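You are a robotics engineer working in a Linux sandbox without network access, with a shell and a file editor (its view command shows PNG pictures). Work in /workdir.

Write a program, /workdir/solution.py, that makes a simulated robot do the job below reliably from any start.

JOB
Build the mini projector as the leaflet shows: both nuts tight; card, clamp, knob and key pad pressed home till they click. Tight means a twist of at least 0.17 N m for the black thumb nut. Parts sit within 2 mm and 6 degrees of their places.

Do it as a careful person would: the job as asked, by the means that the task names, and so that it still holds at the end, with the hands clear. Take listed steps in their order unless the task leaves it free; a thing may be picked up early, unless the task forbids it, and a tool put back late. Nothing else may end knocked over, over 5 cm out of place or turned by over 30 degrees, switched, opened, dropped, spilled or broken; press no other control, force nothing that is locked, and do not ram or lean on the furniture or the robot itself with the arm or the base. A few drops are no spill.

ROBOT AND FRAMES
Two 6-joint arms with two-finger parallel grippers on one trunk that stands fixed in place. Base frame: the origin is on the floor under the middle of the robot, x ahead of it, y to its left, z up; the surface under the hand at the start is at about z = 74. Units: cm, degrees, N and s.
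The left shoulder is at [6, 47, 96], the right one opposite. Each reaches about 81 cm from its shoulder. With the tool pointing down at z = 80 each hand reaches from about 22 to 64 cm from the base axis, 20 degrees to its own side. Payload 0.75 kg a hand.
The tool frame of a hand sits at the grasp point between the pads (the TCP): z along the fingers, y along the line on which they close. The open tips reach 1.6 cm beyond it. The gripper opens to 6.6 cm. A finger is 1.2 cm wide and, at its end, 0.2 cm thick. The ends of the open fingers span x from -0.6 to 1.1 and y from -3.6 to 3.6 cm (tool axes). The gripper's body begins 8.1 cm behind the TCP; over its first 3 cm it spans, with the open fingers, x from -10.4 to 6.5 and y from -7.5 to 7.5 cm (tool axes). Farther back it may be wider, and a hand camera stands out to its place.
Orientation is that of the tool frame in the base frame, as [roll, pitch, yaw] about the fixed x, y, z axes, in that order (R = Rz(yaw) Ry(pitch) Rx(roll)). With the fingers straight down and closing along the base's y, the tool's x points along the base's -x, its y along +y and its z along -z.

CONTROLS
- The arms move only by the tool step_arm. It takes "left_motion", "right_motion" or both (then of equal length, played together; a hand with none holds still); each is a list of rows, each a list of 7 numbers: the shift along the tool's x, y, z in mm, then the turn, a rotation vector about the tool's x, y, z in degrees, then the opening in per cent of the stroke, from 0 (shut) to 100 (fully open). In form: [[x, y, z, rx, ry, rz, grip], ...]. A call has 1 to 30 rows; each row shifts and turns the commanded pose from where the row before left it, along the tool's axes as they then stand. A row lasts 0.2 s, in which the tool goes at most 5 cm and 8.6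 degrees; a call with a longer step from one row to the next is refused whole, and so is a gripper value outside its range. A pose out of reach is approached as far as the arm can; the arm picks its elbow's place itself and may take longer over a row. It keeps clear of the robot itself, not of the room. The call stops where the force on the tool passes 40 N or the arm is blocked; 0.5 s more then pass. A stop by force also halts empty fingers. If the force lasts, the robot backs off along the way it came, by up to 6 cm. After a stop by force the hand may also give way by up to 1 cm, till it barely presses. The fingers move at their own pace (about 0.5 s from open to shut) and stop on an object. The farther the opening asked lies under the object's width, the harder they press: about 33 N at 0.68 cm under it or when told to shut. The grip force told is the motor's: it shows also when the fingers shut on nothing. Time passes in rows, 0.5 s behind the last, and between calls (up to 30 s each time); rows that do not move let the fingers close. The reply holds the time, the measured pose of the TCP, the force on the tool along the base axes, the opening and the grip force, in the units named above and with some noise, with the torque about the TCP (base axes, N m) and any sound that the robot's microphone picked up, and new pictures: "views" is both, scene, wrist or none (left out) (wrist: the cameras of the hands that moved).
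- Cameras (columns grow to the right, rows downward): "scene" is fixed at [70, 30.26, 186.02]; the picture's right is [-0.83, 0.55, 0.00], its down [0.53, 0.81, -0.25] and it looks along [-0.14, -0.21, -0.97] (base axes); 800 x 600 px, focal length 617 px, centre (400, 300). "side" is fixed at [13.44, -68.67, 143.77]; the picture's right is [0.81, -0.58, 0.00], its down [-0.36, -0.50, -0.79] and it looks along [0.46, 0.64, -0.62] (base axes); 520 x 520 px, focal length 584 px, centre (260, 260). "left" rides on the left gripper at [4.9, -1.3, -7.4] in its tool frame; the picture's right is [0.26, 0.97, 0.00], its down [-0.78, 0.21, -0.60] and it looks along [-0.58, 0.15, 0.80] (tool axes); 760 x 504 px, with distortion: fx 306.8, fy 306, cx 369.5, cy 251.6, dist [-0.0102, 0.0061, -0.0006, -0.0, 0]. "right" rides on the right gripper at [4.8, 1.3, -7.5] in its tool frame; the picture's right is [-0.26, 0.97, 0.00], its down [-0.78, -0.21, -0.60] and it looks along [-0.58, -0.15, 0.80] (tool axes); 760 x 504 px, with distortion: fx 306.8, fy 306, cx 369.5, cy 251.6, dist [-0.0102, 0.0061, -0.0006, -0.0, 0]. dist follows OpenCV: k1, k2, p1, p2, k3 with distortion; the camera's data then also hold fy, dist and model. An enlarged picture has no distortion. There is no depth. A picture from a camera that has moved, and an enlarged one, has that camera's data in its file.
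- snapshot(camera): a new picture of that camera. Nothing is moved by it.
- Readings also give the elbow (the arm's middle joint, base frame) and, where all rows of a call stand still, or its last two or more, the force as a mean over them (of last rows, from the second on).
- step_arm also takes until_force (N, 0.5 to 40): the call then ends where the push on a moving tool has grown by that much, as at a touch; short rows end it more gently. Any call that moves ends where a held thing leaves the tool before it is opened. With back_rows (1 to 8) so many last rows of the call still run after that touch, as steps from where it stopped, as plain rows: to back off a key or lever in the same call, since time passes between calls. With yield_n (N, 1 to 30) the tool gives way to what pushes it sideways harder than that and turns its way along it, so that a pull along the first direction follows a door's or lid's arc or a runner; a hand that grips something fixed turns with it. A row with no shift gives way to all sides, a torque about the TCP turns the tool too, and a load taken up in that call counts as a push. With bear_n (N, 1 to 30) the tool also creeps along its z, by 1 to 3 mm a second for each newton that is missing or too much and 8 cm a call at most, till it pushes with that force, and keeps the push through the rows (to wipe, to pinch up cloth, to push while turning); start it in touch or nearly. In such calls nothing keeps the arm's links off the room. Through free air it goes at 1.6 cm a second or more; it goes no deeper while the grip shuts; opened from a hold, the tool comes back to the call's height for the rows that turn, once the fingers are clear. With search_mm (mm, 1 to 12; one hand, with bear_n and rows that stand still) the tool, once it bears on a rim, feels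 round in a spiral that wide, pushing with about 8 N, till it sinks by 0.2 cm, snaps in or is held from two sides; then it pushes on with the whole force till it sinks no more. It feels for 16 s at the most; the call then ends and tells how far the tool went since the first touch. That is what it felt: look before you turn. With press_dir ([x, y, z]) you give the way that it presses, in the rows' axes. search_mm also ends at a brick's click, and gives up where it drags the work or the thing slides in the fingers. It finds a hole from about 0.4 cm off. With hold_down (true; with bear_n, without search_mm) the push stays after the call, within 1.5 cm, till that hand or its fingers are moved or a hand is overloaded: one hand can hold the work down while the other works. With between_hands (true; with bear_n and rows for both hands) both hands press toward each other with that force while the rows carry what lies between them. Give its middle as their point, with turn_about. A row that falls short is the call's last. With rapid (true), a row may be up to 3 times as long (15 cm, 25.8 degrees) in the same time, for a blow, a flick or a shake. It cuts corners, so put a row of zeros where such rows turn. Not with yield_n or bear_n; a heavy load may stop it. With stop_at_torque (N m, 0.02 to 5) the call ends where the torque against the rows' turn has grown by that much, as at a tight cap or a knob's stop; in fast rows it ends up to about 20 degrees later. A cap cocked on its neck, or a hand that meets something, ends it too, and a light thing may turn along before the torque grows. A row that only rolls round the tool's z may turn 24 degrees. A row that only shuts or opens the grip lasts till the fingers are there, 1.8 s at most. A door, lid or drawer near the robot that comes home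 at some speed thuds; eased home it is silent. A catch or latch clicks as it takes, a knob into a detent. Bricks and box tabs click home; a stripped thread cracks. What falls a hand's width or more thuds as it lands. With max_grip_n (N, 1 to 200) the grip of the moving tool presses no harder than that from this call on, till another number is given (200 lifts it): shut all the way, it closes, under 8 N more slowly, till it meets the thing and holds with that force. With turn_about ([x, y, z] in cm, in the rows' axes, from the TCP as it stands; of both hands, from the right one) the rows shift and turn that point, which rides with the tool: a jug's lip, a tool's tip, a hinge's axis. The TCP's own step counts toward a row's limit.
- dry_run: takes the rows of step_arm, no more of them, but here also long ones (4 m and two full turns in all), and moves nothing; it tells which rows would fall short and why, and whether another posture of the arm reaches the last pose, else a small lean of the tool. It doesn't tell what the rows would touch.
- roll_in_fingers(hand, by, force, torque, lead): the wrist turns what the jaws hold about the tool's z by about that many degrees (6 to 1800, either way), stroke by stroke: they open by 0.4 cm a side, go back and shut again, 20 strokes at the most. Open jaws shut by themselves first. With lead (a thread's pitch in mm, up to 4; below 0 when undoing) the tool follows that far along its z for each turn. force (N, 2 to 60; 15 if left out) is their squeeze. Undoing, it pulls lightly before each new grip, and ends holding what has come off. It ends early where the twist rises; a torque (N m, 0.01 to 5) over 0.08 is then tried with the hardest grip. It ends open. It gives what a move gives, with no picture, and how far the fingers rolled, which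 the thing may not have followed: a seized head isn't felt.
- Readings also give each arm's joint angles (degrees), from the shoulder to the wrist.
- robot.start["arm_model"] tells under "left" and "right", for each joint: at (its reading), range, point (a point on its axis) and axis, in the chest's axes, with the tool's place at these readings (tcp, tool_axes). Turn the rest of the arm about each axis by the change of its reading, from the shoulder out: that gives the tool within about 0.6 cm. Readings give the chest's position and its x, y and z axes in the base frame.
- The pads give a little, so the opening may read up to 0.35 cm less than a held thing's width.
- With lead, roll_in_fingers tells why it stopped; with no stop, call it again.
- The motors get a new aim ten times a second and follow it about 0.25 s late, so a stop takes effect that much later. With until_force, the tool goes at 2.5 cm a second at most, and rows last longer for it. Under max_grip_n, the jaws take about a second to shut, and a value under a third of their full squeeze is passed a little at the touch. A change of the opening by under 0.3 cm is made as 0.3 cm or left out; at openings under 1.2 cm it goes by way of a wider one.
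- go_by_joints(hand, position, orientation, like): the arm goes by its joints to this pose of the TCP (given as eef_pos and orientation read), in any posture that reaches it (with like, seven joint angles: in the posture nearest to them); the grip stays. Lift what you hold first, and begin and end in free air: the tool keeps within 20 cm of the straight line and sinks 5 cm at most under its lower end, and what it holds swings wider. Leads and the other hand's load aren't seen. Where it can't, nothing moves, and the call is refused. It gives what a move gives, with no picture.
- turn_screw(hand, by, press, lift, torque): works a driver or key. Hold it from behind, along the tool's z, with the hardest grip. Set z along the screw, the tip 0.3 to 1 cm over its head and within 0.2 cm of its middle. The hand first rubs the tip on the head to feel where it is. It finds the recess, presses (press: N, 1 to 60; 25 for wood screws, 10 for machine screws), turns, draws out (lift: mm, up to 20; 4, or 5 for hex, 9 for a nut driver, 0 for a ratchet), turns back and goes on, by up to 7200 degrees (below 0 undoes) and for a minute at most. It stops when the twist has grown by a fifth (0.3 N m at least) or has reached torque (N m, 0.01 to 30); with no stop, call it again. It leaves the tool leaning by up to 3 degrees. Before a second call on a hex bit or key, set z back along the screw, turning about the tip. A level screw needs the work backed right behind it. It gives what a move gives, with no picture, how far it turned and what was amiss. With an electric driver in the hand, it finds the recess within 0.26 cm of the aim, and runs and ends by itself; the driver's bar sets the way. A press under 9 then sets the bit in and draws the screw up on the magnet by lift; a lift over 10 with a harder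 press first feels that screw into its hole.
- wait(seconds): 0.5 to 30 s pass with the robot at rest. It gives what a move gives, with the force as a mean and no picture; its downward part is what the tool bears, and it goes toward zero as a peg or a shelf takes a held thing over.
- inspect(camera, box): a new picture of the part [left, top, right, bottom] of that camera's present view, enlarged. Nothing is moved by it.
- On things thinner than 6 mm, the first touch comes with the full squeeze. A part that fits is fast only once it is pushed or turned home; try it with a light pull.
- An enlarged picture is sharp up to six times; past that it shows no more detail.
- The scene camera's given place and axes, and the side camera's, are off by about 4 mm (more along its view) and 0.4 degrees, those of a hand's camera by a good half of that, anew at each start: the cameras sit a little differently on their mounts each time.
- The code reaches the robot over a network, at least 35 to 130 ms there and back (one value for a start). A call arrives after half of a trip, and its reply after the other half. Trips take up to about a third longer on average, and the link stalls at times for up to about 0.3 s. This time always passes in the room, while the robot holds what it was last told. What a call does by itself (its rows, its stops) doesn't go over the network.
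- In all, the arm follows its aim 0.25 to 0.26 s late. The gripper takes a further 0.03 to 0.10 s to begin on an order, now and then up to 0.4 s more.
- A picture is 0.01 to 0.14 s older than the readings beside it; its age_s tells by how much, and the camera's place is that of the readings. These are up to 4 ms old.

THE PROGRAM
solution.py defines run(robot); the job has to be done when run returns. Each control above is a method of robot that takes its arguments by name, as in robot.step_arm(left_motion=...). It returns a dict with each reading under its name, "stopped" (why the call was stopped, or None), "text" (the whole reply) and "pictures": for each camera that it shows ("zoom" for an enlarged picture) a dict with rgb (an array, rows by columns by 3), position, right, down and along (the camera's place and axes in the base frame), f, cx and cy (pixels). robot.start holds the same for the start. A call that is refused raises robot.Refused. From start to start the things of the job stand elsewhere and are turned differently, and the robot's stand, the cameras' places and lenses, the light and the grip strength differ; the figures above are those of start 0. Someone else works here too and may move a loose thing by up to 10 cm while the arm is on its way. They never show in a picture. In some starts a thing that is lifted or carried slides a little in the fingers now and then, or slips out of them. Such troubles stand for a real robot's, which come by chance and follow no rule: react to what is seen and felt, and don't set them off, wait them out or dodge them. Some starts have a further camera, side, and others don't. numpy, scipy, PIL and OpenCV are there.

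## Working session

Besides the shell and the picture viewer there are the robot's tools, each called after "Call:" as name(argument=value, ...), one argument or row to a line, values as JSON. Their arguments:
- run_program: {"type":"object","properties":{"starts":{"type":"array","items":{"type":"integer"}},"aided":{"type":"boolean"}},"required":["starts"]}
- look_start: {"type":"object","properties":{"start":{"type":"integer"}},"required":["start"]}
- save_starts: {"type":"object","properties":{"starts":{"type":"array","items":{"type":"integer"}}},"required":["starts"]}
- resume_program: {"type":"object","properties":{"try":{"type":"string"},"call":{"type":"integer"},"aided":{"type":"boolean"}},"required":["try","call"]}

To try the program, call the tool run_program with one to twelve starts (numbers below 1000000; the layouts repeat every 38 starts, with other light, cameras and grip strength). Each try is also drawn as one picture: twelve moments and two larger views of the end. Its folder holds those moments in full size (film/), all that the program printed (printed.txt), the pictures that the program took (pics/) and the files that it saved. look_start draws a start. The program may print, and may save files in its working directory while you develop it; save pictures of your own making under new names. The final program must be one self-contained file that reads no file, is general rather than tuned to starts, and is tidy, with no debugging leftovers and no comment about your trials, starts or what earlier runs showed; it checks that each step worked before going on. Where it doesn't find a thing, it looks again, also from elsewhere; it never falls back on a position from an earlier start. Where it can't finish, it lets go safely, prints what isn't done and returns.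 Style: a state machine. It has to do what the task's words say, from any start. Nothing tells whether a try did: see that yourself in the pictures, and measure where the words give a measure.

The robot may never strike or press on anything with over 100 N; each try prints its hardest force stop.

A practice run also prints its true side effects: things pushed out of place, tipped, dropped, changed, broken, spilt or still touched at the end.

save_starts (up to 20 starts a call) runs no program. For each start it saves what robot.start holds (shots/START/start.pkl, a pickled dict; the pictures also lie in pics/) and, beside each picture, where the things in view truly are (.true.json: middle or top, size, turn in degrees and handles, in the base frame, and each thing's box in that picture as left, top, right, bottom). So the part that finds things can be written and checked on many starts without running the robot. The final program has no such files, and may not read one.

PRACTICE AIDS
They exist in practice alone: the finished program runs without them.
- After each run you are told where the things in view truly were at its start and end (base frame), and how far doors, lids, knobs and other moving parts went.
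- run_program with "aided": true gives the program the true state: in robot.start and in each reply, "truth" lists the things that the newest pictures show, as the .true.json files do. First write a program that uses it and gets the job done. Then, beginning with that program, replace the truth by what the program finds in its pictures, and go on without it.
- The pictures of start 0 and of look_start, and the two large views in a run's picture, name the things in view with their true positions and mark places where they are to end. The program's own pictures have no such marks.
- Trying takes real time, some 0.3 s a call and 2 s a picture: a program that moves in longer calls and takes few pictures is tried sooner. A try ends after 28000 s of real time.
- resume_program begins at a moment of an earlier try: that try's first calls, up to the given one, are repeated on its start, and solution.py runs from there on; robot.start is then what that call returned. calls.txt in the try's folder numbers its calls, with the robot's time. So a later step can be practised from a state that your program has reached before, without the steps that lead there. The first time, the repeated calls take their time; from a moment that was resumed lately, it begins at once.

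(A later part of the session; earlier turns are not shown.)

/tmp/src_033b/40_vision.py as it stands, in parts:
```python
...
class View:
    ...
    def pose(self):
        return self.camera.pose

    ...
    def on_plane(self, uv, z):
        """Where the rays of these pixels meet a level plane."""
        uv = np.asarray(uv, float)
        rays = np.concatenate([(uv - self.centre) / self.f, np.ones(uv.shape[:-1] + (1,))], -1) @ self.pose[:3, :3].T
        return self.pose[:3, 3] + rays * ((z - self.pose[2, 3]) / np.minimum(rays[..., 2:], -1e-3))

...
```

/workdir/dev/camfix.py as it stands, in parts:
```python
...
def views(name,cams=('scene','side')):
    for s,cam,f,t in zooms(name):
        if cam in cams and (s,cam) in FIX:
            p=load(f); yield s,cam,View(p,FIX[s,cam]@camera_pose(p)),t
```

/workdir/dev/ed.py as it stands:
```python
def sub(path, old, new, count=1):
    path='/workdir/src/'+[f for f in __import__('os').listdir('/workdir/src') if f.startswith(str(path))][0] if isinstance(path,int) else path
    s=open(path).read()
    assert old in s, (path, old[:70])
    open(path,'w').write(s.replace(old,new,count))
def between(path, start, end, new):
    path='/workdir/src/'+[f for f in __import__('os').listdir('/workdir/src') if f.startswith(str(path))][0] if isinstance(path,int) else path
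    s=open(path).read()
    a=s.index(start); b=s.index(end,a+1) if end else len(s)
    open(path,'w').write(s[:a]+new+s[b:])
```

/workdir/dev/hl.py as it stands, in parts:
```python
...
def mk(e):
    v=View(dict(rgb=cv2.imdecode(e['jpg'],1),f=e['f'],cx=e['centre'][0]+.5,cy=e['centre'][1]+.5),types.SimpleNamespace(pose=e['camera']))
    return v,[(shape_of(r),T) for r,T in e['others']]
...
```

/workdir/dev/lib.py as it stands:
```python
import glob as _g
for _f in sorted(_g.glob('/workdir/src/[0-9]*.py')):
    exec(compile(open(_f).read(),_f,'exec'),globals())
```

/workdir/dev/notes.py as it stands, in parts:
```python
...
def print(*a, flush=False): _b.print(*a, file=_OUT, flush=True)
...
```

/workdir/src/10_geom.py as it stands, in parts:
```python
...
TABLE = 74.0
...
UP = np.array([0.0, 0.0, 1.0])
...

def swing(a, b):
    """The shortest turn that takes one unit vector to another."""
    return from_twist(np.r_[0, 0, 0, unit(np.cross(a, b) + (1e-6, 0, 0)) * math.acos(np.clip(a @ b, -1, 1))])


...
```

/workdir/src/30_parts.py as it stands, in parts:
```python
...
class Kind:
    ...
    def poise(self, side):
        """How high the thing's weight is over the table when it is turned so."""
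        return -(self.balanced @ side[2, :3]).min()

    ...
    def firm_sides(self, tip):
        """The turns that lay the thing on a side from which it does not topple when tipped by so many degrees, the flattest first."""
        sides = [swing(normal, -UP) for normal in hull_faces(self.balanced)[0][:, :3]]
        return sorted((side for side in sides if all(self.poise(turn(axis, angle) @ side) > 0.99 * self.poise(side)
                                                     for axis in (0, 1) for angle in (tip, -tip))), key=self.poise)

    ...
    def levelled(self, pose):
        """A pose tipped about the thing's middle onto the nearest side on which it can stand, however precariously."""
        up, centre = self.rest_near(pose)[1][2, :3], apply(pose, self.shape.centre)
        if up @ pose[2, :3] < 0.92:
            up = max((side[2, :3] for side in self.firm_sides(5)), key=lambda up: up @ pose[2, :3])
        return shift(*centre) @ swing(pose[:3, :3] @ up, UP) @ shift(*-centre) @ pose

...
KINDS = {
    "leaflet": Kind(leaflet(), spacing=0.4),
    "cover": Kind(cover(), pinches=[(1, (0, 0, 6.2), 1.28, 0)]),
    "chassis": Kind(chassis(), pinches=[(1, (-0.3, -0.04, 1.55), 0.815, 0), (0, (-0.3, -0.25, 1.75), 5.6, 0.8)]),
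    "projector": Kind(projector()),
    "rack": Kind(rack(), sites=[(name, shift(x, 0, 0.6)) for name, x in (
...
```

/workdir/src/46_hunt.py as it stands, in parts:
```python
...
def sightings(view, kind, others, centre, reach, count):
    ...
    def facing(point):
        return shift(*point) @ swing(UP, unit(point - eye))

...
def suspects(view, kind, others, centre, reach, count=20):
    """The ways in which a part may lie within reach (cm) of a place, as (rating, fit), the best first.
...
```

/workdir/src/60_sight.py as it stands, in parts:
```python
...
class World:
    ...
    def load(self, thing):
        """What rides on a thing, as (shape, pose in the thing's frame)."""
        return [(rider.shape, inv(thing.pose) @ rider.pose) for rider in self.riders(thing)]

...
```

```bash
cd /workdir/dev; export OMP_NUM_THREADS=1 OPENBLAS_NUM_THREADS=1; python - <<'E'
from ed import *
sub(10,'def swing(a, b)','def tipping(a, b)')
sub(30,'swing(normal, -UP)','tipping(normal, -UP)'); sub(30,'swing(pose[:3, :3] @ up, UP)','tipping(pose[:3, :3] @ up, UP)'); sub(46,'swing(UP,','tipping(UP,')
sub(30,'> 0.99 * self.poise(side)','> (1 - tip / 2400) * self.poise(side)'); sub(30,'self.firm_sides(5)','self.firm_sides(2)')
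E
python -c "
from lib import *
for n,k in KINDS.items():
    if k.pinches and not k.large: print(n,len(k.rests),len(k.firm_sides(2)),end='; ')"; (python t_hunt.py "range(0,140,2)" > /tmp/p0.txt 2>&1 &  python t_hunt.py "range(1,140,2)" > /tmp/p1.txt 2>&1; wait); sort -n /tmp/p0.txt /tmp/p1.txt | sed 's/np.float64//g; s/start//' | tr -d "'"
```

```text
board 6 6; speaker 4 6; card 4 8; funnel 8 11; lamp 6 14; orange plate 2 30; white plate 2 30; blue plate 2 30; mirror 2 30; fan 4 6; lens 3 98; clamp 4 6; nut 3 106; keypad 4 6; knob 3 30; 7.5 s each
7.6 s each
46 18 fan z74.6 t90 best 0.19 err 0.5 0 old 0.5 0 good [((0.19), 0)]
47 18 speaker z75.1 t90 best 0.35 err 0.6 88 old 0.6 88 good [((0.3), 1), ((0.27), 2)]
49 18 speaker z75.1 t90 best 0.35 err 0.5 88 old 0.5 88 good [((0.29), 1), ((0.24), 2)]
51 18 speaker z75.1 t90 best 0.34 err 0.5 88 old 0.5 86 good [((0.33), 1), ((0.23), 2)]
52 18 speaker z75.5 t90 best 0.34 err 0.7 82 old 0.6 8 good [((0.23), 1), ((0.22), 2)]
69 18 fan z74.6 t90 best 0.20 err 0.8 0 old 0.6 1 good [((0.2), 0)]
71 18 fan z74.6 t90 best 0.22 err 0.7 1 old 0.7 1 good [((0.22), 0)]
95 26 speaker z75.1 t90 best 0.23 err 0.7 62 old 0.7 5 good [((0.19), 2), ((0.17), 4)]
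109 26 fan z75.3 t90 best 0.45 err 0.3 84 old 0.3 84 good []
999 close: [(lamp, 0.01), (lamp, 0.21), (speaker, 0.15), (speaker, 0.18), (speaker, 0.04), (speaker, 0.04), (speaker, 0.16), (speaker, 0.07), (speaker, 0.15), (speaker, 0.12), (lamp, 0.18), (lamp, 0.07), (speaker, 0.12), (lamp, 0.12), (card, 0.22), (funnel, 0.21)]
999 close: [(lamp, 0.20), (speaker, 0.13), (speaker, 0.14), (speaker, 0.13), (speaker, 0.15), (speaker, 0.03), (lamp, 0.15), (white plate, 0.15), (speaker, 0.00), (blue plate, 0.16)]
```

```bash
cd /workdir/dev; export OMP_NUM_THREADS=1 OPENBLAS_NUM_THREADS=1; cat > t_neg.py <<'E'
from hl import *
out=[]; rng=np.random.default_rng(int(sys.argv[1])); names=[n for n,k in KINDS.items() if k.pinches and not k.large]
for f in sorted(glob.glob('/workdir/runs/033_start*/views.pkl'))[int(sys.argv[1])::2]:
    V=pickle.load(open(f,'rb')); V=[v for v in V if v['name'] in('chassis','rack','projector') and v['merit']>.4 and v['f']>700]
    for e in rng.choice(V,8):
        v,o=mk(e); o=o+[(KINDS[e['name']].shape,e['fit'])]+[(KINDS[n].shape,e['fit']@T) for n,T in e['riders']]
        n=rng.choice(names); c=v.on_plane(v.size/2,TABLE+2); S=suspects(v,KINDS[n],o,c,5)
        out.append((S[0][0] if S else 0,n,e['name']))
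print(' '.join('%s/%s %.2f;'%(n,h[:2],r) for r,n,h in sorted(out,reverse=True)[:16]),len(out))
E
(python t_neg.py 0 > /tmp/p0.txt 2>&1 &  python t_neg.py 1 > /tmp/p1.txt 2>&1; wait); cat /tmp/p0.txt /tmp/p1.txt
```

```text
orange plate/ra 0.42; white plate/ra 0.40; blue plate/ra 0.39; keypad/ra 0.37; keypad/ra 0.32; nut/ch 0.29; funnel/ra 0.26; speaker/ra 0.25; orange plate/ra 0.24; speaker/ra 0.24; fan/ra 0.24; keypad/ra 0.24; fan/ra 0.24; orange plate/ra 0.24; white plate/ra 0.24; nut/ra 0.24; 48
blue plate/ra 0.42; blue plate/ra 0.41; blue plate/ra 0.38; white plate/ra 0.37; nut/ra 0.36; white plate/ra 0.35; keypad/ra 0.33; board/ra 0.31; white plate/ra 0.30; white plate/ra 0.30; blue plate/ra 0.30; lamp/ch 0.30; white plate/ra 0.29; white plate/ra 0.29; white plate/ch 0.26; orange plate/ra 0.25; 48
```

```bash
cd /workdir; ls; wc -l src/*
```

```text
build.sh
data
dev
pics
runs
shots
solution.py
src
start0
     4 src/05_note.py
   178 src/10_geom.py
   108 src/20_shape.py
   322 src/30_parts.py
   280 src/40_vision.py
    73 src/45_match.py
   137 src/46_hunt.py
    83 src/50_belief.py
   209 src/55_arm.py
   322 src/60_sight.py
   325 src/70_plan.py
   687 src/80_job.py
  2728 total
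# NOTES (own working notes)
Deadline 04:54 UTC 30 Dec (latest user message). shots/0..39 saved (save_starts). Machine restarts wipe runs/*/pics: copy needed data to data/
```

```bash
cd /workdir; cat src/10_geom.py src/20_shape.py src/30_parts.py
```

```text
import collections
import functools
import itertools
import math

import cv2
import numpy as np
from scipy.spatial import ConvexHull, KDTree
from scipy.spatial.transform import Rotation

TABLE = 74.0
HANDS = ("left", "right")
UP = np.array([0.0, 0.0, 1.0])
DEG = math.pi / 180


# ---------------------------------------------------------------- rigid poses (4 x 4, cm)

def shift(x=0.0, y=0.0, z=0.0):
    T = np.eye(4)
    T[:3, 3] = x, y, z
    return T


def turn(axis, degrees):
    """Rotation about the x (0), y (1) or z (2) axis."""
    c, s = math.cos(degrees * DEG), math.sin(degrees * DEG)
    i, j = (axis + 1) % 3, (axis + 2) % 3
    T = np.eye(4)
    T[i, i] = T[j, j] = c
    T[i, j], T[j, i] = -s, s
    return T


def inv(T):
    out = np.eye(4)
    out[:3, :3] = T[:3, :3].T
    out[:3, 3] = -T[:3, :3].T @ T[:3, 3]
    return out


def apply(T, points):
    return np.asarray(points) @ T[:3, :3].T + T[:3, 3]


def from_twist(v):
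    """Pose from a shift (cm) and a rotation vector (radians)."""
    T = np.eye(4)
    T[:3, :3] = cv2.Rodrigues(np.asarray(v[3:6], float))[0]
    T[:3, 3] = v[:3]
    return T


def tipping(a, b):
    """The shortest turn that takes one unit vector to another."""
    return from_twist(np.r_[0, 0, 0, unit(np.cross(a, b) + (1e-6, 0, 0)) * math.acos(np.clip(a @ b, -1, 1))])


def to_twist(T):
    return np.r_[T[:3, 3], Rotation.from_matrix(T[:3, :3]).as_rotvec()]


def adjoint(T):
    """Carries a twist from the frame's own axes and origin to those of its parent."""
    A = np.kron(np.eye(2), T[:3, :3])
    A[:3, 3:] = np.cross(T[:3, 3], T[:3, :3].T).T
    return A


def blend(A, B, t):
    return A @ from_twist(t * to_twist(inv(A) @ B))


def gap(A, B):
    """Distance (cm) and angle (degrees) between two poses."""
    cos = (np.trace(A[:3, :3].T @ B[:3, :3]) - 1) / 2
    return float(np.linalg.norm(A[:3, 3] - B[:3, 3])), math.acos(min(1.0, max(-1.0, cos))) / DEG


def unit(v):
    v = np.asarray(v, float)
    return v / np.maximum(np.linalg.norm(v, axis=-1, keepdims=True), 1e-12)


def wrap(degrees):
    return (degrees + 180.0) % 360.0 - 180.0


def heading(T, axis=0):
    return math.atan2(T[1, axis], T[0, axis]) / DEG


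def raised(T, height, way=UP):
    return shift(*height * way) @ T


def drawn_in(hand, T, distance):
    """A pose moved level toward the hand's shoulder."""
    return shift(*distance * unit((SHOULDER[hand] - T[:3, 3])[:2])) @ T


def tool_down(x, y, z, yaw=0.0, lean=0.0):
    """Tool pose with the fingers down; at yaw 0 the camera side faces the robot."""
    return shift(x, y, z) @ turn(2, yaw) @ turn(1, 180 - lean)


# ---------------------------------------------------------------- arm kinematics

MIRROR = {"left": -1.0, "right": 1.0}
SHOULDER = {"left": np.array([6.0, 47.0, 96.0]), "right": np.array([6.0, -47.0, 96.0])}
ELBOW_AHEAD, ELBOW_UP, FOREARM, HAND_LENGTH = 5.955, 30.0, 30.0, 19.97
UPPER_ARM = math.hypot(ELBOW_AHEAD, ELBOW_UP)
JOINT_LOW = np.array([-120.0, -98.0, 25.0, -100.0, 14.0, -168.0])
JOINT_HIGH = np.array([120.0, 69.3, 172.0, 100.0, 120.0, 168.0])
LINK_MASSES = ((1, 1.3, (2, 0, 15)), (2, 1.1, (15, 0, 0)), (4, 0.4, (2, 0, 0)), (5, 0.7, (8, 0, 1.5)))


def link_frames(hand, q):
    """Frames at the six joints (degrees) and, last, the tool frame."""
    s = MIRROR[hand]
    waist = shift(*SHOULDER[hand]) @ turn(2, s * q[0])
    upper = waist @ turn(1, q[1])
    elbow = upper @ shift(ELBOW_AHEAD, 0, ELBOW_UP) @ turn(1, q[2] - 90)
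    fore = elbow @ shift(FOREARM) @ turn(0, s * q[3])
    wrist = fore @ turn(1, q[4])
    palm = wrist @ turn(0, s * q[5])
    return [waist, upper, elbow, fore, wrist, palm, palm @ shift(HAND_LENGTH) @ turn(1, 90)]


def forward(hand, q):
    return link_frames(hand, q)[-1]


def jacobian(hand, q):
    """Tool motion (cm and radians, base axes) for a radian of each joint."""
    frames = link_frames(hand, q)
    s = MIRROR[hand]
    axes = np.array([F[:3, k] * sign for F, k, sign in zip(frames, (2, 1, 1, 0, 1, 0), (s, 1, 1, s, 1, s))])
    levers = frames[-1][:3, 3] - np.array([F[:3, 3] for F in frames[:6]])
    return np.vstack([np.cross(axes, levers).T, axes.T])


def inverse(hand, T):
    """Joint angles for tool poses (... x 4 x 4), elbow up and wrist bent down; NaN out of reach."""
    s = MIRROR[hand]
    w = T[..., :3, 3] - HAND_LENGTH * T[..., :3, 2] - SHOULDER[hand]
    level, span = np.hypot(w[..., 0], w[..., 1]), np.linalg.norm(w, axis=-1)
    span = np.where((span < UPPER_ARM + FOREARM) & (level > 4), span, np.nan)
    bearing, crank = np.arctan2(w[..., 1], w[..., 0]), math.atan2(ELBOW_AHEAD, ELBOW_UP)
    elbow = np.arccos((span ** 2 - UPPER_ARM ** 2 - FOREARM ** 2) / (2 * UPPER_ARM * FOREARM)) + crank
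    lift = np.arccos((span ** 2 + UPPER_ARM ** 2 - FOREARM ** 2) / (2 * UPPER_ARM * span))
    shoulder = math.pi / 2 - np.arctan2(w[..., 2], level) - lift - crank
    cb, sb, cp, sp = np.cos(bearing), np.sin(bearing), np.sin(shoulder + elbow), -np.cos(shoulder + elbow)
    along = np.einsum("...i,...ij->...j", np.stack([cb * cp, sb * cp, -sp], -1), T[..., :3, :3])
    x, y, z = T[..., 0, 2], T[..., 1, 2], T[..., 2, 2]
    twist = np.arctan2(cb * y - sb * x, -(cb * x + sb * y) * sp - cp * z)
    pitch, roll = np.arccos(np.clip(along[..., 2], -1, 1)), np.arctan2(along[..., 1], -along[..., 0])
    return np.stack([s * bearing, shoulder, elbow, s * twist, pitch, s * roll], -1) / DEG


def strain(hand, T):
    """How awkward tool poses are for an arm: about 0 when at ease, infinite where it cannot go."""
    q = inverse(hand, T)
    allowed = ((q > JOINT_LOW) & (q < JOINT_HIGH)).all(-1)
    stretch, twist, roll = (np.maximum(v, 0) for v in (66 - q[..., 2], abs(q[..., 3]) - 40, abs(q[..., 5]) - 130))
    lean = np.arccos(np.clip(-T[..., 2, 2], -1, 1)) / DEG
    return np.where(allowed, (stretch / 24) ** 3 + (twist / 50) ** 2 + (roll / 50) ** 2 + (lean / 35) ** 2
                    + np.maximum(q[..., 1] - 65, 0) / 2, np.inf)


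def gravity_torques(hand, q):
    """Torque (N m) that the arm's own weight puts on each joint."""
    frames, axes = link_frames(hand, q), jacobian(hand, q)[3:].T
    torques = np.zeros(6)
    for link, mass, centre in LINK_MASSES:
        levers = apply(frames[link], centre) - np.array([F[:3, 3] for F in frames[:link + 1]])
        torques[:link + 1] += (axes[:link + 1] * np.cross(levers, -0.0981 * mass * UP)).sum(1)
    return torques


# ---------------------------------------------------------------- solid models

class Solid:
    """A convex body of one colour. A ghost hides what is behind it but offers no edges."""

    def __init__(self, points, colour, ghost=False):
        self.points = np.asarray(points, float)
        self.colour = np.asarray(colour, float)
        self.ghost = ghost

    def moved(self, T):
        return Solid(apply(T, self.points), self.colour, self.ghost)


def box(x, y, z, colour, ghost=False):
    """A box from its extents: each a (low, high) pair or a half width."""
    spans = [s if np.ndim(s) else (-s, s) for s in (x, y, z)]
    return Solid(list(itertools.product(*spans)), colour, ghost)


def lathe(profile, colour, x=0.0, y=0.0, sides=20, ghost=False):
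    """An upright round body from (radius, height) pairs."""
    angles = (np.arange(sides) + 0.5) * 2 * math.pi / sides
    grow = 2 / (1 + math.cos(math.pi / sides))
    return Solid([(x + r * grow * math.cos(a), y + r * grow * math.sin(a), z) for r, z in profile for a in angles],
                 colour, ghost)


def disc(radius, z, colour, x=0.0, y=0.0, sides=20, ghost=False):
    return lathe([(radius, z[0]), (radius, z[1])], colour, x, y, sides, ghost)


def wall(inner, thick, span, z, lead, colour):
    """A wall facing -x at x = inner, with its upper inner edge bevelled by lead = (width, depth)."""
    outline = [(inner, z[0]), (inner + thick, z[0]), (inner + thick, z[1]), (inner + lead[0], z[1]),
               (inner, z[1] - lead[1])]
    return Solid([(x, y, h) for x, h in outline for y in span], colour)


def pocket(T, half_x, half_y, thick, z, lead, colour):
    """Four bevelled walls round a rectangular seat."""
    ends = wall(half_y, thick, (-half_x - thick, half_x + thick), z, lead, colour)
    sides = wall(half_x, thick, (-half_y, half_y), z, lead, colour)
    return [(ends if angle % 180 else sides).moved(T @ turn(2, angle)) for angle in (0, 90, 180, 270)]


def hull_faces(points):
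    """Face planes of a convex hull, and its edges as (vertex, vertex, face, face)."""
    hull = ConvexHull(points)
    _, first, face_of = np.unique(np.round(hull.equations * 2e3), axis=0, return_index=True, return_inverse=True)
    face_of = face_of.ravel()
    edges = []
    for k, (corners, others) in enumerate(zip(hull.simplices, hull.neighbors)):
        for j, other in enumerate(others):
            if other > k and face_of[other] != face_of[k]:
                edges.append((corners[j - 1], corners[j - 2], face_of[k], face_of[other]))
    return hull.equations[first], np.array(edges)


class Shape:
    """Convex solids joined into one rigid model, with points sampled along its edges."""

    def __init__(self, solids, spacing=0.12):
        self.solids = solids
        planes, colours, edges, wire, self.face_start, self.vertex_start = [], [], [], [], [0], [0]
        for solid in solids:
            faces, links = hull_faces(solid.points)
            wire += [np.linspace(a, b, 2 + int(np.linalg.norm(b - a) / (4 * spacing))) for a, b in solid.points[links[:, :2]]]
            if not solid.ghost:
                edges.append(links + np.repeat([self.vertex_start[-1], self.face_start[-1]], 2))
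            planes.append(faces)
            colours.append(np.tile(solid.colour, (len(faces), 1)))
            self.face_start.append(self.face_start[-1] + len(faces))
            self.vertex_start.append(self.vertex_start[-1] + len(solid.points))
        self.planes, self.colours = np.vstack(planes), np.vstack(colours)
        self.vertices = np.vstack([s.points for s in solids])
        self.wire = np.unique(np.vstack(wire).round(2), axis=0)
        self.low, self.high = self.vertices.min(0), self.vertices.max(0)
        self.centre = (self.low + self.high) / 2
        self.radius = float(np.linalg.norm(self.vertices - self.centre, axis=1).max())
        edges = np.vstack(edges) if edges else np.zeros((0, 4), int)
        lengths = np.linalg.norm(self.vertices[edges[:, 1]] - self.vertices[edges[:, 0]], axis=1)
        counts = np.round(lengths / spacing).astype(int)
        self.links = np.repeat(edges, counts, axis=0)
        self.along = np.concatenate([(np.arange(n) + 0.5) / n for n in counts] + [[]])[:, None]
        a, b = self.vertices[self.links[:, 0]], self.vertices[self.links[:, 1]]
        self.samples, self.tangents = a + self.along * (b - a), unit(b - a)
        self.normals = self.planes[self.links[:, 2:], :3]
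        self.smooth = (self.normals[:, 0] * self.normals[:, 1]).sum(1) > 0.88

    def distance(self, points, far):
        """The least distance of these points from the shape, below zero inside it, and far at the most."""
        points = points[((points > self.low - far) & (points < self.high + far)).all(1)]
        if not len(points):
            return far
        return min(far, float(np.maximum.reduceat(self.planes[:, :3] @ points.T + self.planes[:, 3:], self.face_start[:-1]).min()))


def clearance(shape, pose, items, far=1.0):
    """How close a posed shape comes to the (shape, pose) items."""
    centre = apply(pose, shape.centre)
    for other, place in items:
        if np.linalg.norm(apply(place, other.centre) - centre) < shape.radius + other.radius + far:
            T = inv(place) @ pose
            far = min(far, other.distance(apply(T, shape.wire), max(far, 0)), shape.distance(apply(inv(T), other.wire), max(far, 0)))
    return far


# ---------------------------------------------------------------- the kit, measured in cm

CLOTH = (70, 105, 135)
GREY, DARK, STEEL, WHITE = (105, 105, 108), (42, 42, 44), (165, 165, 165), (210, 210, 205)
PINK, YELLOW = (190, 115, 125), (220, 185, 48)
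FLOOR, RIM, LEAD = 0.8, 1.6, (0.12, 0.12)
POSTS = ((8.3, 5.0), (-8.3, -5.0))
LID, LENS_SEAT = 4.5, (5.8, -4.69, 1.63)
LEDGE_FRONT, LEDGE_UNDERSIDE, LEDGE_TOP = 18.2, 78.3, 84.3
TIP, TIP_MIDDLE, FULL_OPENING = 1.6, 0.36, 6.6
PINCH = np.array([TIP_MIDDLE, 0.0, TIP - 0.15])


def plate_guides(T, slots, half):
    """Two grooved uprights that take plates at these places along x."""
    solids = []
    for side in (T, T @ turn(2, 180)):
        solids.append(wall(half, 0.315, (slots[0] - 0.7, slots[-1] + 0.7), (FLOOR, 2.4), LEAD, GREY).moved(side @ turn(2, 90)))
        for x, s in itertools.product(slots, (1, -1)):
            rib = wall(0.385, 0.315, sorted((s * (half - 0.5), s * half)), (FLOOR, 2.4), LEAD, GREY)
            solids.append(rib.moved(side @ shift(x) @ turn(2, 90 - 90 * s)))
    return solids


def saddle(T, z, colour):
    """A bar with two horns that holds the lens barrel; z gives its foot, its top and the horns' top."""
    horn = Solid([(x, s * y, h) for x, y, h in ((1.535, 0.3, z[0]), (1.93, 0.3, z[0]), (1.93, 0.3, z[2]),
                                                (1.535, 0.3, z[2] - 0.2), (1.7, 0.3, z[2])) for s in (1, -1)], colour)
    return [box(1.535, 0.3, z[:2], colour).moved(T), horn.moved(T), horn.moved(T @ turn(2, 180))]


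def posts():
    solids = []
    for x, y in POSTS:
        solids += [disc(0.43, (FLOOR, 5.9), GREY, x, y, 16), lathe([(0.3, 5.9), (0.3, 6.98), (0.2, 7.1)], STEEL, x, y, 14)]
    return solids


def chassis():
    solids = [box(9.1, 5.8, (0, FLOOR), (71, 71, 73))]
    for T in (np.eye(4), turn(2, 180)):
        solids += [box(9.5, (5.82, 6.2), (0, RIM), GREY).moved(T), box((9.12, 9.5), 5.82, (0, RIM), GREY).moved(T)]
    for x, y, half_x, half_y, top in ((-7.7, 2.4, 1.035, 2.535, 1.8), (-4.74, 2.4, 1.335, 2.535, 1.5),
                                      (3.7, -2.1, 0.335, 0.635, 1.7), (7.9, -2.1, 0.335, 0.635, 1.7),
                                      (1.3, -3.5, 1.135, 1.535, 1.5), (-6.6, -3.3, 0.635, 2.035, 2.0)):
        solids += pocket(shift(x, y), half_x, half_y, 0.275, (FLOOR, top), LEAD, GREY)
    solids += plate_guides(shift(-0.3, 2.4), (-2.1, -0.7, 0.7, 2.1), 2.535)
    solids += plate_guides(shift(5.8, 2.4) @ turn(2, 45), (0,), 2.835)
    for y in (-3.475, -4.715):
        solids += saddle(shift(5.8, y), (FLOOR, 1.9, 3.4), GREY)
    for x, y in ((-4.8, -4.9), (-1.0, -2.6)):
        solids += [disc(0.45, (FLOOR, 1.3), GREY, x, y, 16), lathe([(0.2, 1.3), (0.2, 1.95), (0.11, 2.1)], GREY, x, y, 10)]
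    solids += [disc(0.3, (FLOOR, 1.3), GREY, x, y, 14) for x, y in ((-4.8, -2.1), (-1.0, -4.9))]
    return solids + posts()


def lamp():
    metal = (165, 168, 175)
    solids = [box(1, 2.5, (0, 0.35), metal), box((0.52, 0.9), 2.49, (0.35, 4.4), metal),
              box((0.52, 0.9), 1.19, (4.4, 4.41), YELLOW), box((0.9, 0.95), 1.0, (1.33, 3.33), WHITE),
              box((0.9, 0.98), 0.6, (1.73, 2.93), YELLOW), box((-0.85, 0.52), 2.38, (0.35, 3.6), (55, 57, 62), True)]
    return solids + [box((-1, 0.52), 0.1, (0.35, 4.4), metal).moved(shift(0, 0.597 * i)) for i in range(-4, 5)]


def funnel():
    horn = [(x, s * y, 2.35 + t * z) for x, y, z in ((0.81, 2.22, 1.79), (-1.3, 0.91, 0.92)) for s in (1, -1) for t in (1, -1)]
    return [box(1.3, 2.5, (0, 0.27), DARK), box((0.81, 1.28), 2.48, (0.27, 4.4), DARK), Solid(horn, (190, 195, 200)),
            box((1.28, 1.29), 2.02, (0.63, 4.07), WHITE)]


def board():
    solids = [box(2.4, 1.9, (0, 0.19), (40, 105, 55)), box(1.0, (-1.5, 0.1), (0.19, 1.97), (190, 190, 192))]
    solids += pocket(shift(-0.4, 1.1), 1.125, 0.325, 0.26, (0.19, 0.905), LEAD, (200, 195, 175))
    chips = (((-2.05, -1.35), (-0.7, 0.1)), ((1.3, 2.1), (-1.3, -0.5)), ((1.4, 2.0), (-0.16, 0.08)))
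    return solids + [box(x, y, (0.19, 0.27), DARK) for x, y in chips]


def speaker():
    return [box(1.1, 1.5, (0, 2.11), DARK), disc(0.965, (2.11, 2.2), (195, 195, 190), sides=24)]


def tile(half_x, half_y, height, radius, colour):
    """An upright slab with rounded corners."""
    arc = [(half_y - radius + radius * math.cos(a), height / 2 - radius + radius * math.sin(a)) for a in np.radians((0, 45, 90))]
    return Solid([(s * half_x, t * y, height / 2 + u * z) for y, z in arc
                  for s, t, u in itertools.product((1, -1), repeat=3)], colour)


def card():
    return [box(1.1, 0.3, (0, 2.6), (175, 42, 42)), box(0.73, 0.33, (1.05, 2.15), (140, 135, 140)), box(0.93, 0.305, (0.02, 0.5), (140, 105, 40))]


def plate(rim, pane, half=2.5):
    return [tile(0.35, half, 4.4, 0.2, rim), box(0.355, half - 0.5, (0.55, 3.85), pane, True)]


def fan():
    return [tile(0.6, 2.0, 4.0, 0.3, (52, 52, 52))]


def lens():
    black, glass = (62, 62, 64), (85, 80, 150)
    rings = ((1.465, (-1.81, 3.1), black, False), (1.79, (0.37, 0.81), (175, 140, 50), False), (1.775, (0.36, 0.82), black, False),
             (1.76, (-3.1, -1.81), black, False), (1.2, (3.1, 3.11), glass, True), (1.25, (-3.11, -3.1), glass, True))
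    return [disc(r, span, colour, sides=36, ghost=ghost).moved(shift(z=1.75) @ turn(0, -90)) for r, span, colour, ghost in rings]


def clamp():
    return [box(2.4, 0.6, (4.2, 4.8), YELLOW)] + [box(x, 0.6, (0, 4.2), YELLOW) for x in ((1.8, 2.4), (-2.4, -1.8))]


def cover():
    black = (50, 50, 52)
    solids = [box(9.5, 6.2, (0, LID), WHITE), box(3.52, 0.64, (6.1, 6.9), black)]
    solids += [box(x, 0.64, (LID, 6.1), black) for x in ((2.64, 3.52), (-3.52, -2.64))]
    solids += pocket(shift(-3.0, 3.9), 1.94, 0.945, 0.245, (LID, LID + 0.5), LEAD, black)
    solids += [disc(0.33, (LID, LID + 0.005), DARK, x, y, 14) for x, y in POSTS]
    return solids + [lathe([(0.3, LID), (0.3, LID + 0.8), (0.2, LID + 0.9)], STEEL, 5.8, -3.4, 14)]


def projector():
    return [box(9.5, 6.2, (0, RIM), GREY)] + [solid.moved(shift(z=RIM)) for solid in cover()] + posts()[1::2] + [
        solid.moved(shift(*LENS_SEAT)) for solid in lens() if solid.points[:, 1].min() + LENS_SEAT[1] < -6.3]


def nut():
    return [disc(1.06, (0.4, 1.2), (58, 58, 60), sides=28), disc(0.75, (0, 0.4), DARK, sides=20),
            disc(0.34, (1.2, 1.205), (25, 33, 42), sides=16)]


def keypad():
    return [box(1.9, 0.91, (0, 1.45), (120, 120, 122))] + [disc(0.415, (1.45, 1.57), DARK, x, 0, 16) for x in (-1.2, 0, 1.2)]


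def knob():
    return [lathe([(1.36, 0), (1.36, 1.32), (1.23, 1.45)], (60, 135, 130), sides=28)]


def rack():
    solids = [box(12.2, 4.0, (0, 0.6), PINK)]
    for x, half_x, half_y in ((-10, 0.35, 2.5), (-6, 0.35, 2.5), (-2, 0.35, 2.8), (2, 0.35, 2.5), (6, 0.35, 2.5), (10, 0.6, 2)):
        solids += pocket(shift(x), half_x + 0.07, half_y + 0.07, 0.4, (0.6, 1.88), LEAD, PINK)
    return solids


def card_stand():
    return [box(2.4, 1.8, (0, 0.5), PINK)] + pocket(np.eye(4), 1.17, 0.38, 0.4, (0.5, 1.28), LEAD, PINK)


def cradle():
    return [box(2.8, 3.0, (0, 0.39), PINK)] + [s for y in (-1.41, 1.19) for s in saddle(shift(0, y), (0.39, 0.92, 1.94), PINK)]


def leaflet():
    return [box((0, 0.15), 21.6, (0, 28), (205, 200, 190)).moved(turn(1, 31))]


def platform():
    """The robot's ledge, which overhangs the table, and the shoulders on it."""
    return [box((-20, LEDGE_FRONT), 61.5, (LEDGE_UNDERSIDE, LEDGE_TOP), (60, 60, 62), True)] + [
        disc(7.5, (LEDGE_TOP, 102), DARK, 6, y, 8, True) for y in (47, -47)]


def fingers(opening, sweep=0.0):
    """The two fingers in the tool frame, with the room they sweep while opening farther."""
    def section(side, z, x, outer):
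        return [(a, side * (opening / 2 + b), z) for a in x for b in (0.09 * (TIP - z), outer + sweep / 2)]

    solids = []
    for side in (1, -1):
        waist = section(side, -2.0, (-1.373, 1.565), 1.737)
        root = section(side, -5.0, (-2.8, 2.3), 2.65) + section(side, -7.5, (-2.0, 2.05), 2.65)
        bulge = disc(1.0, sorted((side * (opening / 2 + 0.55), side * (opening / 2 + 2.65))), DARK, sides=12, ghost=True)
        solids += [Solid(section(side, TIP, (-0.143, 0.855), 0.109) + waist, DARK), Solid(waist + root, DARK, True),
                   bulge.moved(shift(1.93, 0, -4.85) @ turn(0, -90))]
    return solids


PALM = Shape([box(*spans, DARK, True) for spans in (((-2.2, 3.0), 7.6, (-10, -7.6)), ((3.0, 7.0), 3.5, (-10, -6.6)),
                                                    ((-10.4, -2), 4.0, (-13.5, -8.1)), (4, 4, (-23, -10)))], 0.25)
UPPER_LINK = Shape([box((-4, 9), 5, (-4, 34), DARK, True)], 0.5)
FORE_LINK = Shape([box((-3, 33), 4.5, 4, DARK, True)], 0.5)
PLATFORM = Shape(platform(), 0.4)


@functools.lru_cache(maxsize=None)
def jaws(opening, sweep=0.0):
    return Shape(fingers(opening, sweep))


# ---------------------------------------------------------------- the catalogue

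HALF_TURN = (np.eye(4), turn(2, 180))
ROUND = tuple(turn(2, angle) for angle in range(0, 360, 30))


class Kind:
    """A sort of thing. Twins are the turns that leave it the same, pinches are (closing axis, middle, width, cost),
    usual counts the sides it is met lying on, and sites are the (kind, pose) places of a holder."""

    def __init__(self, solids, twins=(np.eye(4),), pinches=(), usual=1, sites=(), spacing=0.12):
        self.shape, self.twins, self.pinches, self.usual, self.sites = Shape(solids, spacing), twins, pinches, usual, sites
        self.large, self.lopsided, self.rests = self.shape.radius > 8, twins is not HALF_TURN and twins is not ROUND, []
        self.marks = np.mean([apply(twin, self.shape.vertices) for twin in twins[:1 if len(twins) < 3 else None]], 0)
        self.guises = self.same_looks() if twins is HALF_TURN else [np.eye(4)]
        volumes = [ConvexHull(solid.points).volume for solid in solids]
        self.balanced = self.shape.vertices - np.average([solid.points.mean(0) for solid in solids], 0, volumes)
        for side in [np.eye(4)] + (self.firm_sides(24) if pinches and not self.large else []):
            if not any((side @ twin)[2, :3] @ rest[2, :3] > 0.96 for twin in twins for rest in self.rests):
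                self.rests.append(self.laid(side))

    def same_looks(self):
        """The quarter turns about its middle after which the thing looks as before."""
        shape = self.shape
        colours = np.repeat([solid.colour for solid in shape.solids], np.diff(shape.vertex_start), axis=0)
        tree = KDTree(np.c_[shape.vertices, colours])
        turns = [shift(*shape.centre) @ from_twist(np.r_[0, 0, 0, spin]) @ shift(*-shape.centre) for spin in Rotation.create_group("O").as_rotvec()]
        return [T for T in turns if tree.query(np.c_[apply(T, shape.vertices), colours])[0].max() < 0.05]

    def poise(self, side):
        """How high the thing's weight is over the table when it is turned so."""
        return -(self.balanced @ side[2, :3]).min()

    def laid(self, side):
        """The pose in which the thing, turned so, touches the table at the origin."""
        return shift(*-apply(side, self.shape.centre)[:2], TABLE - apply(side, self.shape.vertices)[:, 2].min()) @ side

    @functools.lru_cache(maxsize=None)
    def firm_sides(self, tip):
        """The turns that lay the thing on a side from which it does not topple when tipped by so many degrees, the flattest first."""
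        sides = [tipping(normal, -UP) for normal in hull_faces(self.balanced)[0][:, :3]]
        return sorted((side for side in sides if all(self.poise(turn(axis, angle) @ side) > (1 - tip / 2400) * self.poise(side)
                                                     for axis in (0, 1) for angle in (tip, -tip))), key=self.poise)

    def rest_near(self, pose):
        """The number of the rest that is nearest to a pose, and that rest with the thing turned as in the pose."""
        return min(((k, rest @ twin) for k, rest in enumerate(self.rests) for twin in self.twins),
                   key=lambda pair: np.linalg.norm(pair[1][2, :3] - pose[2, :3]).round(4))

    def levelled(self, pose):
        """A pose tipped about the thing's middle onto the nearest side on which it can stand, however precariously."""
        up, centre = self.rest_near(pose)[1][2, :3], apply(pose, self.shape.centre)
        if up @ pose[2, :3] < 0.92:
            up = max((side[2, :3] for side in self.firm_sides(2)), key=lambda up: up @ pose[2, :3])
        return shift(*centre) @ tipping(pose[:3, :3] @ up, UP) @ shift(*-centre) @ pose

    def alike(self, A, B, within):
        """Whether the thing fills the same room at two poses, to within this much (cm)."""
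        return any(np.linalg.norm(apply(A @ twin, self.marks) - apply(B, self.marks), axis=1).mean() < within for twin in self.twins)


def plate_kind(rim, pane, half=2.5):
    return Kind(plate(rim, pane, half), HALF_TURN, [(1, (0, 0, 3.4), 2 * half, 0), (0, (0, 0, 3.7), 0.7, 0.6),
                                                    (1, (0, 0, 2.2), 2 * half, 1.0), (2, (0, 0, 2.2), 4.4, 1.5)])


def block_pinches(x, y, z, height):
    return [(0, (0, 0, height), x, 0), (1, (0, 0, height), y, 0), (2, (0, 0, z / 2), z, 1.0)]


KINDS = {
    "leaflet": Kind(leaflet(), spacing=0.4),
    "cover": Kind(cover(), pinches=[(1, (0, 0, 6.2), 1.28, 0)]),
    "chassis": Kind(chassis(), pinches=[(1, (-0.3, -0.04, 1.55), 0.815, 0), (0, (-0.3, -0.25, 1.75), 5.6, 0.8)]),
    "projector": Kind(projector()),
    "rack": Kind(rack(), sites=[(name, shift(x, 0, 0.6)) for name, x in (
        ("blue plate", -10), ("white plate", -6), ("mirror", -2), ("orange plate", 2), ("white plate", 6))]),
    "stand": Kind(card_stand(), HALF_TURN, sites=[("card", shift(z=0.5))]),
    "cradle": Kind(cradle(), sites=[("lens", shift(z=0.67))]),
    "board": Kind(board(), pinches=[(0, (0, -0.7, 1.0), 2.0, 0), (1, (0, -0.7, 1.3), 1.6, 0.3), (0, (0, -0.7, 0.2), 4.8, 1.5),
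                                    (2, (0, -0.7, 1.0), 2.0, 1.5), (0, (-0.4, 1.2, 0.75), 2.77, 1.5)]),
    "speaker": Kind(speaker(), HALF_TURN, block_pinches(2.2, 3.0, 2.2, 1.3)),
    "card": Kind(card(), HALF_TURN, [(0, (0, 0, 1.8), 2.2, 0), (1, (0, 0, 1.8), 0.6, 0.3), (2, (0, 0, 1.3), 2.6, 1.0)]),
    "funnel": Kind(funnel(), pinches=[(1, (1.0, 0, 3.2), 4.96, 0), (0, (0, 0, 2.5), 2.59, 0.8), (2, (1.0, 0, 2.2), 4.4, 1.5)]),
    "lamp": Kind(lamp(), pinches=[(1, (0, 0, 3.3), 4.98, 0), (0, (-0.05, 0, 3.6), 1.9, 0.4), (2, (0, 0, 2.2), 4.4, 1.5)]),
    "orange plate": plate_kind((225, 130, 50), (115, 115, 105)),
    "white plate": plate_kind((215, 212, 205), (150, 140, 145)),
    "blue plate": plate_kind((55, 85, 175), (65, 45, 55)),
    "mirror": plate_kind((65, 150, 80), (160, 130, 135), 2.8),
    "fan": Kind(fan(), HALF_TURN, [(1, (0, 0, 3.0), 4.0, 0), (0, (0, 0, 3.3), 1.2, 0.5), (2, (0, 0, 2.0), 4.0, 1.0)]),
    "lens": Kind(lens(), [shift(z=1.75) @ turn(1, angle) @ shift(z=-1.75) for angle in range(0, 360, 20)],
                 [(0, (0, 2.35, 1.45), 3.0, 0), (0, (0, -2.45, 1.45), 3.52, 0.2), (0, (0, -0.72, 1.45), 3.0, 0.3)]),
    "clamp": Kind(clamp(), HALF_TURN, [(0, (0, 0, 3.9), 4.8, 0), (1, (0, 0, 4.35), 1.2, 0.4), (2, (0, 0, 4.5), 0.6, 0.8),
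                                       (0, (0, 0, 1.0), 4.8, 2.0)] + [
        (0, (x, 0, z), 0.6, 1.5) for x in (2.1, -2.1) for z in (0.8, 2.8)], usual=2),
    "nut": Kind(nut(), ROUND, [(0, (0, 0, 0.7), 2.2, 0), (0, (0, 0, 0.9), 2.2, 0.8), (2, (0.7, 0, 0.8), 0.8, 1.5)]),
    "keypad": Kind(keypad(), HALF_TURN, block_pinches(3.8, 1.82, 1.45, 0.9)),
    "knob": Kind(knob(), ROUND, [(0, (0, 0, 0.6), 2.72, 0), (2, (0, 0, 0.7), 1.4, 1.5)]),
}
PAIRS = ("white plate", "nut")


Step = collections.namedtuple("Step", "name host seat depth finish")


def step(name, x, y, z, depth, finish=None, yaw=0, host="chassis"):
    """A part's seat in its host's frame, and how far it slides down its guides."""
    return Step(name, host, shift(x, y, z) @ turn(2, yaw), depth, finish)


LEAFLET_STEPS = (
    step("board", -2.9, -3.5, 1.3, 0.8),
    step("speaker", 1.3, -3.5, FLOOR, 0.7),
    step("card", -0.4, 1.1, 0.19, 0.72, "click", host="board"),
    step("funnel", -4.74, 2.4, FLOOR, 0.7),
    step("lamp", -7.7, 2.4, FLOOR, 1.0),
    step("orange plate", -1.0, 2.4, FLOOR, 1.6),
    step("white plate", -2.4, 2.4, FLOOR, 1.6),
    step("white plate", 1.8, 2.4, FLOOR, 1.6),
    step("blue plate", 0.4, 2.4, FLOOR, 1.6),
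    step("fan", -6.6, -3.3, FLOOR, 1.2),
    step("mirror", 5.8, 2.4, FLOOR, 1.6, yaw=45),
    step("lens", *LENS_SEAT, 1.3),
    step("clamp", 5.8, -2.1, FLOOR, 0.9, "click"),
    step("cover", 0, 0, RIM, 1.2),
    step("nut", *POSTS[0], RIM + LID, 1.0, "screw", host="projector"),
    step("nut", *POSTS[1], RIM + LID, 1.0, "screw", host="projector"),
    step("keypad", -3.0, 3.9, RIM + LID, 0.5, "click", host="projector"),
    step("knob", 5.8, -3.4, RIM + LID, 0.9, "click", host="projector"),
)
```

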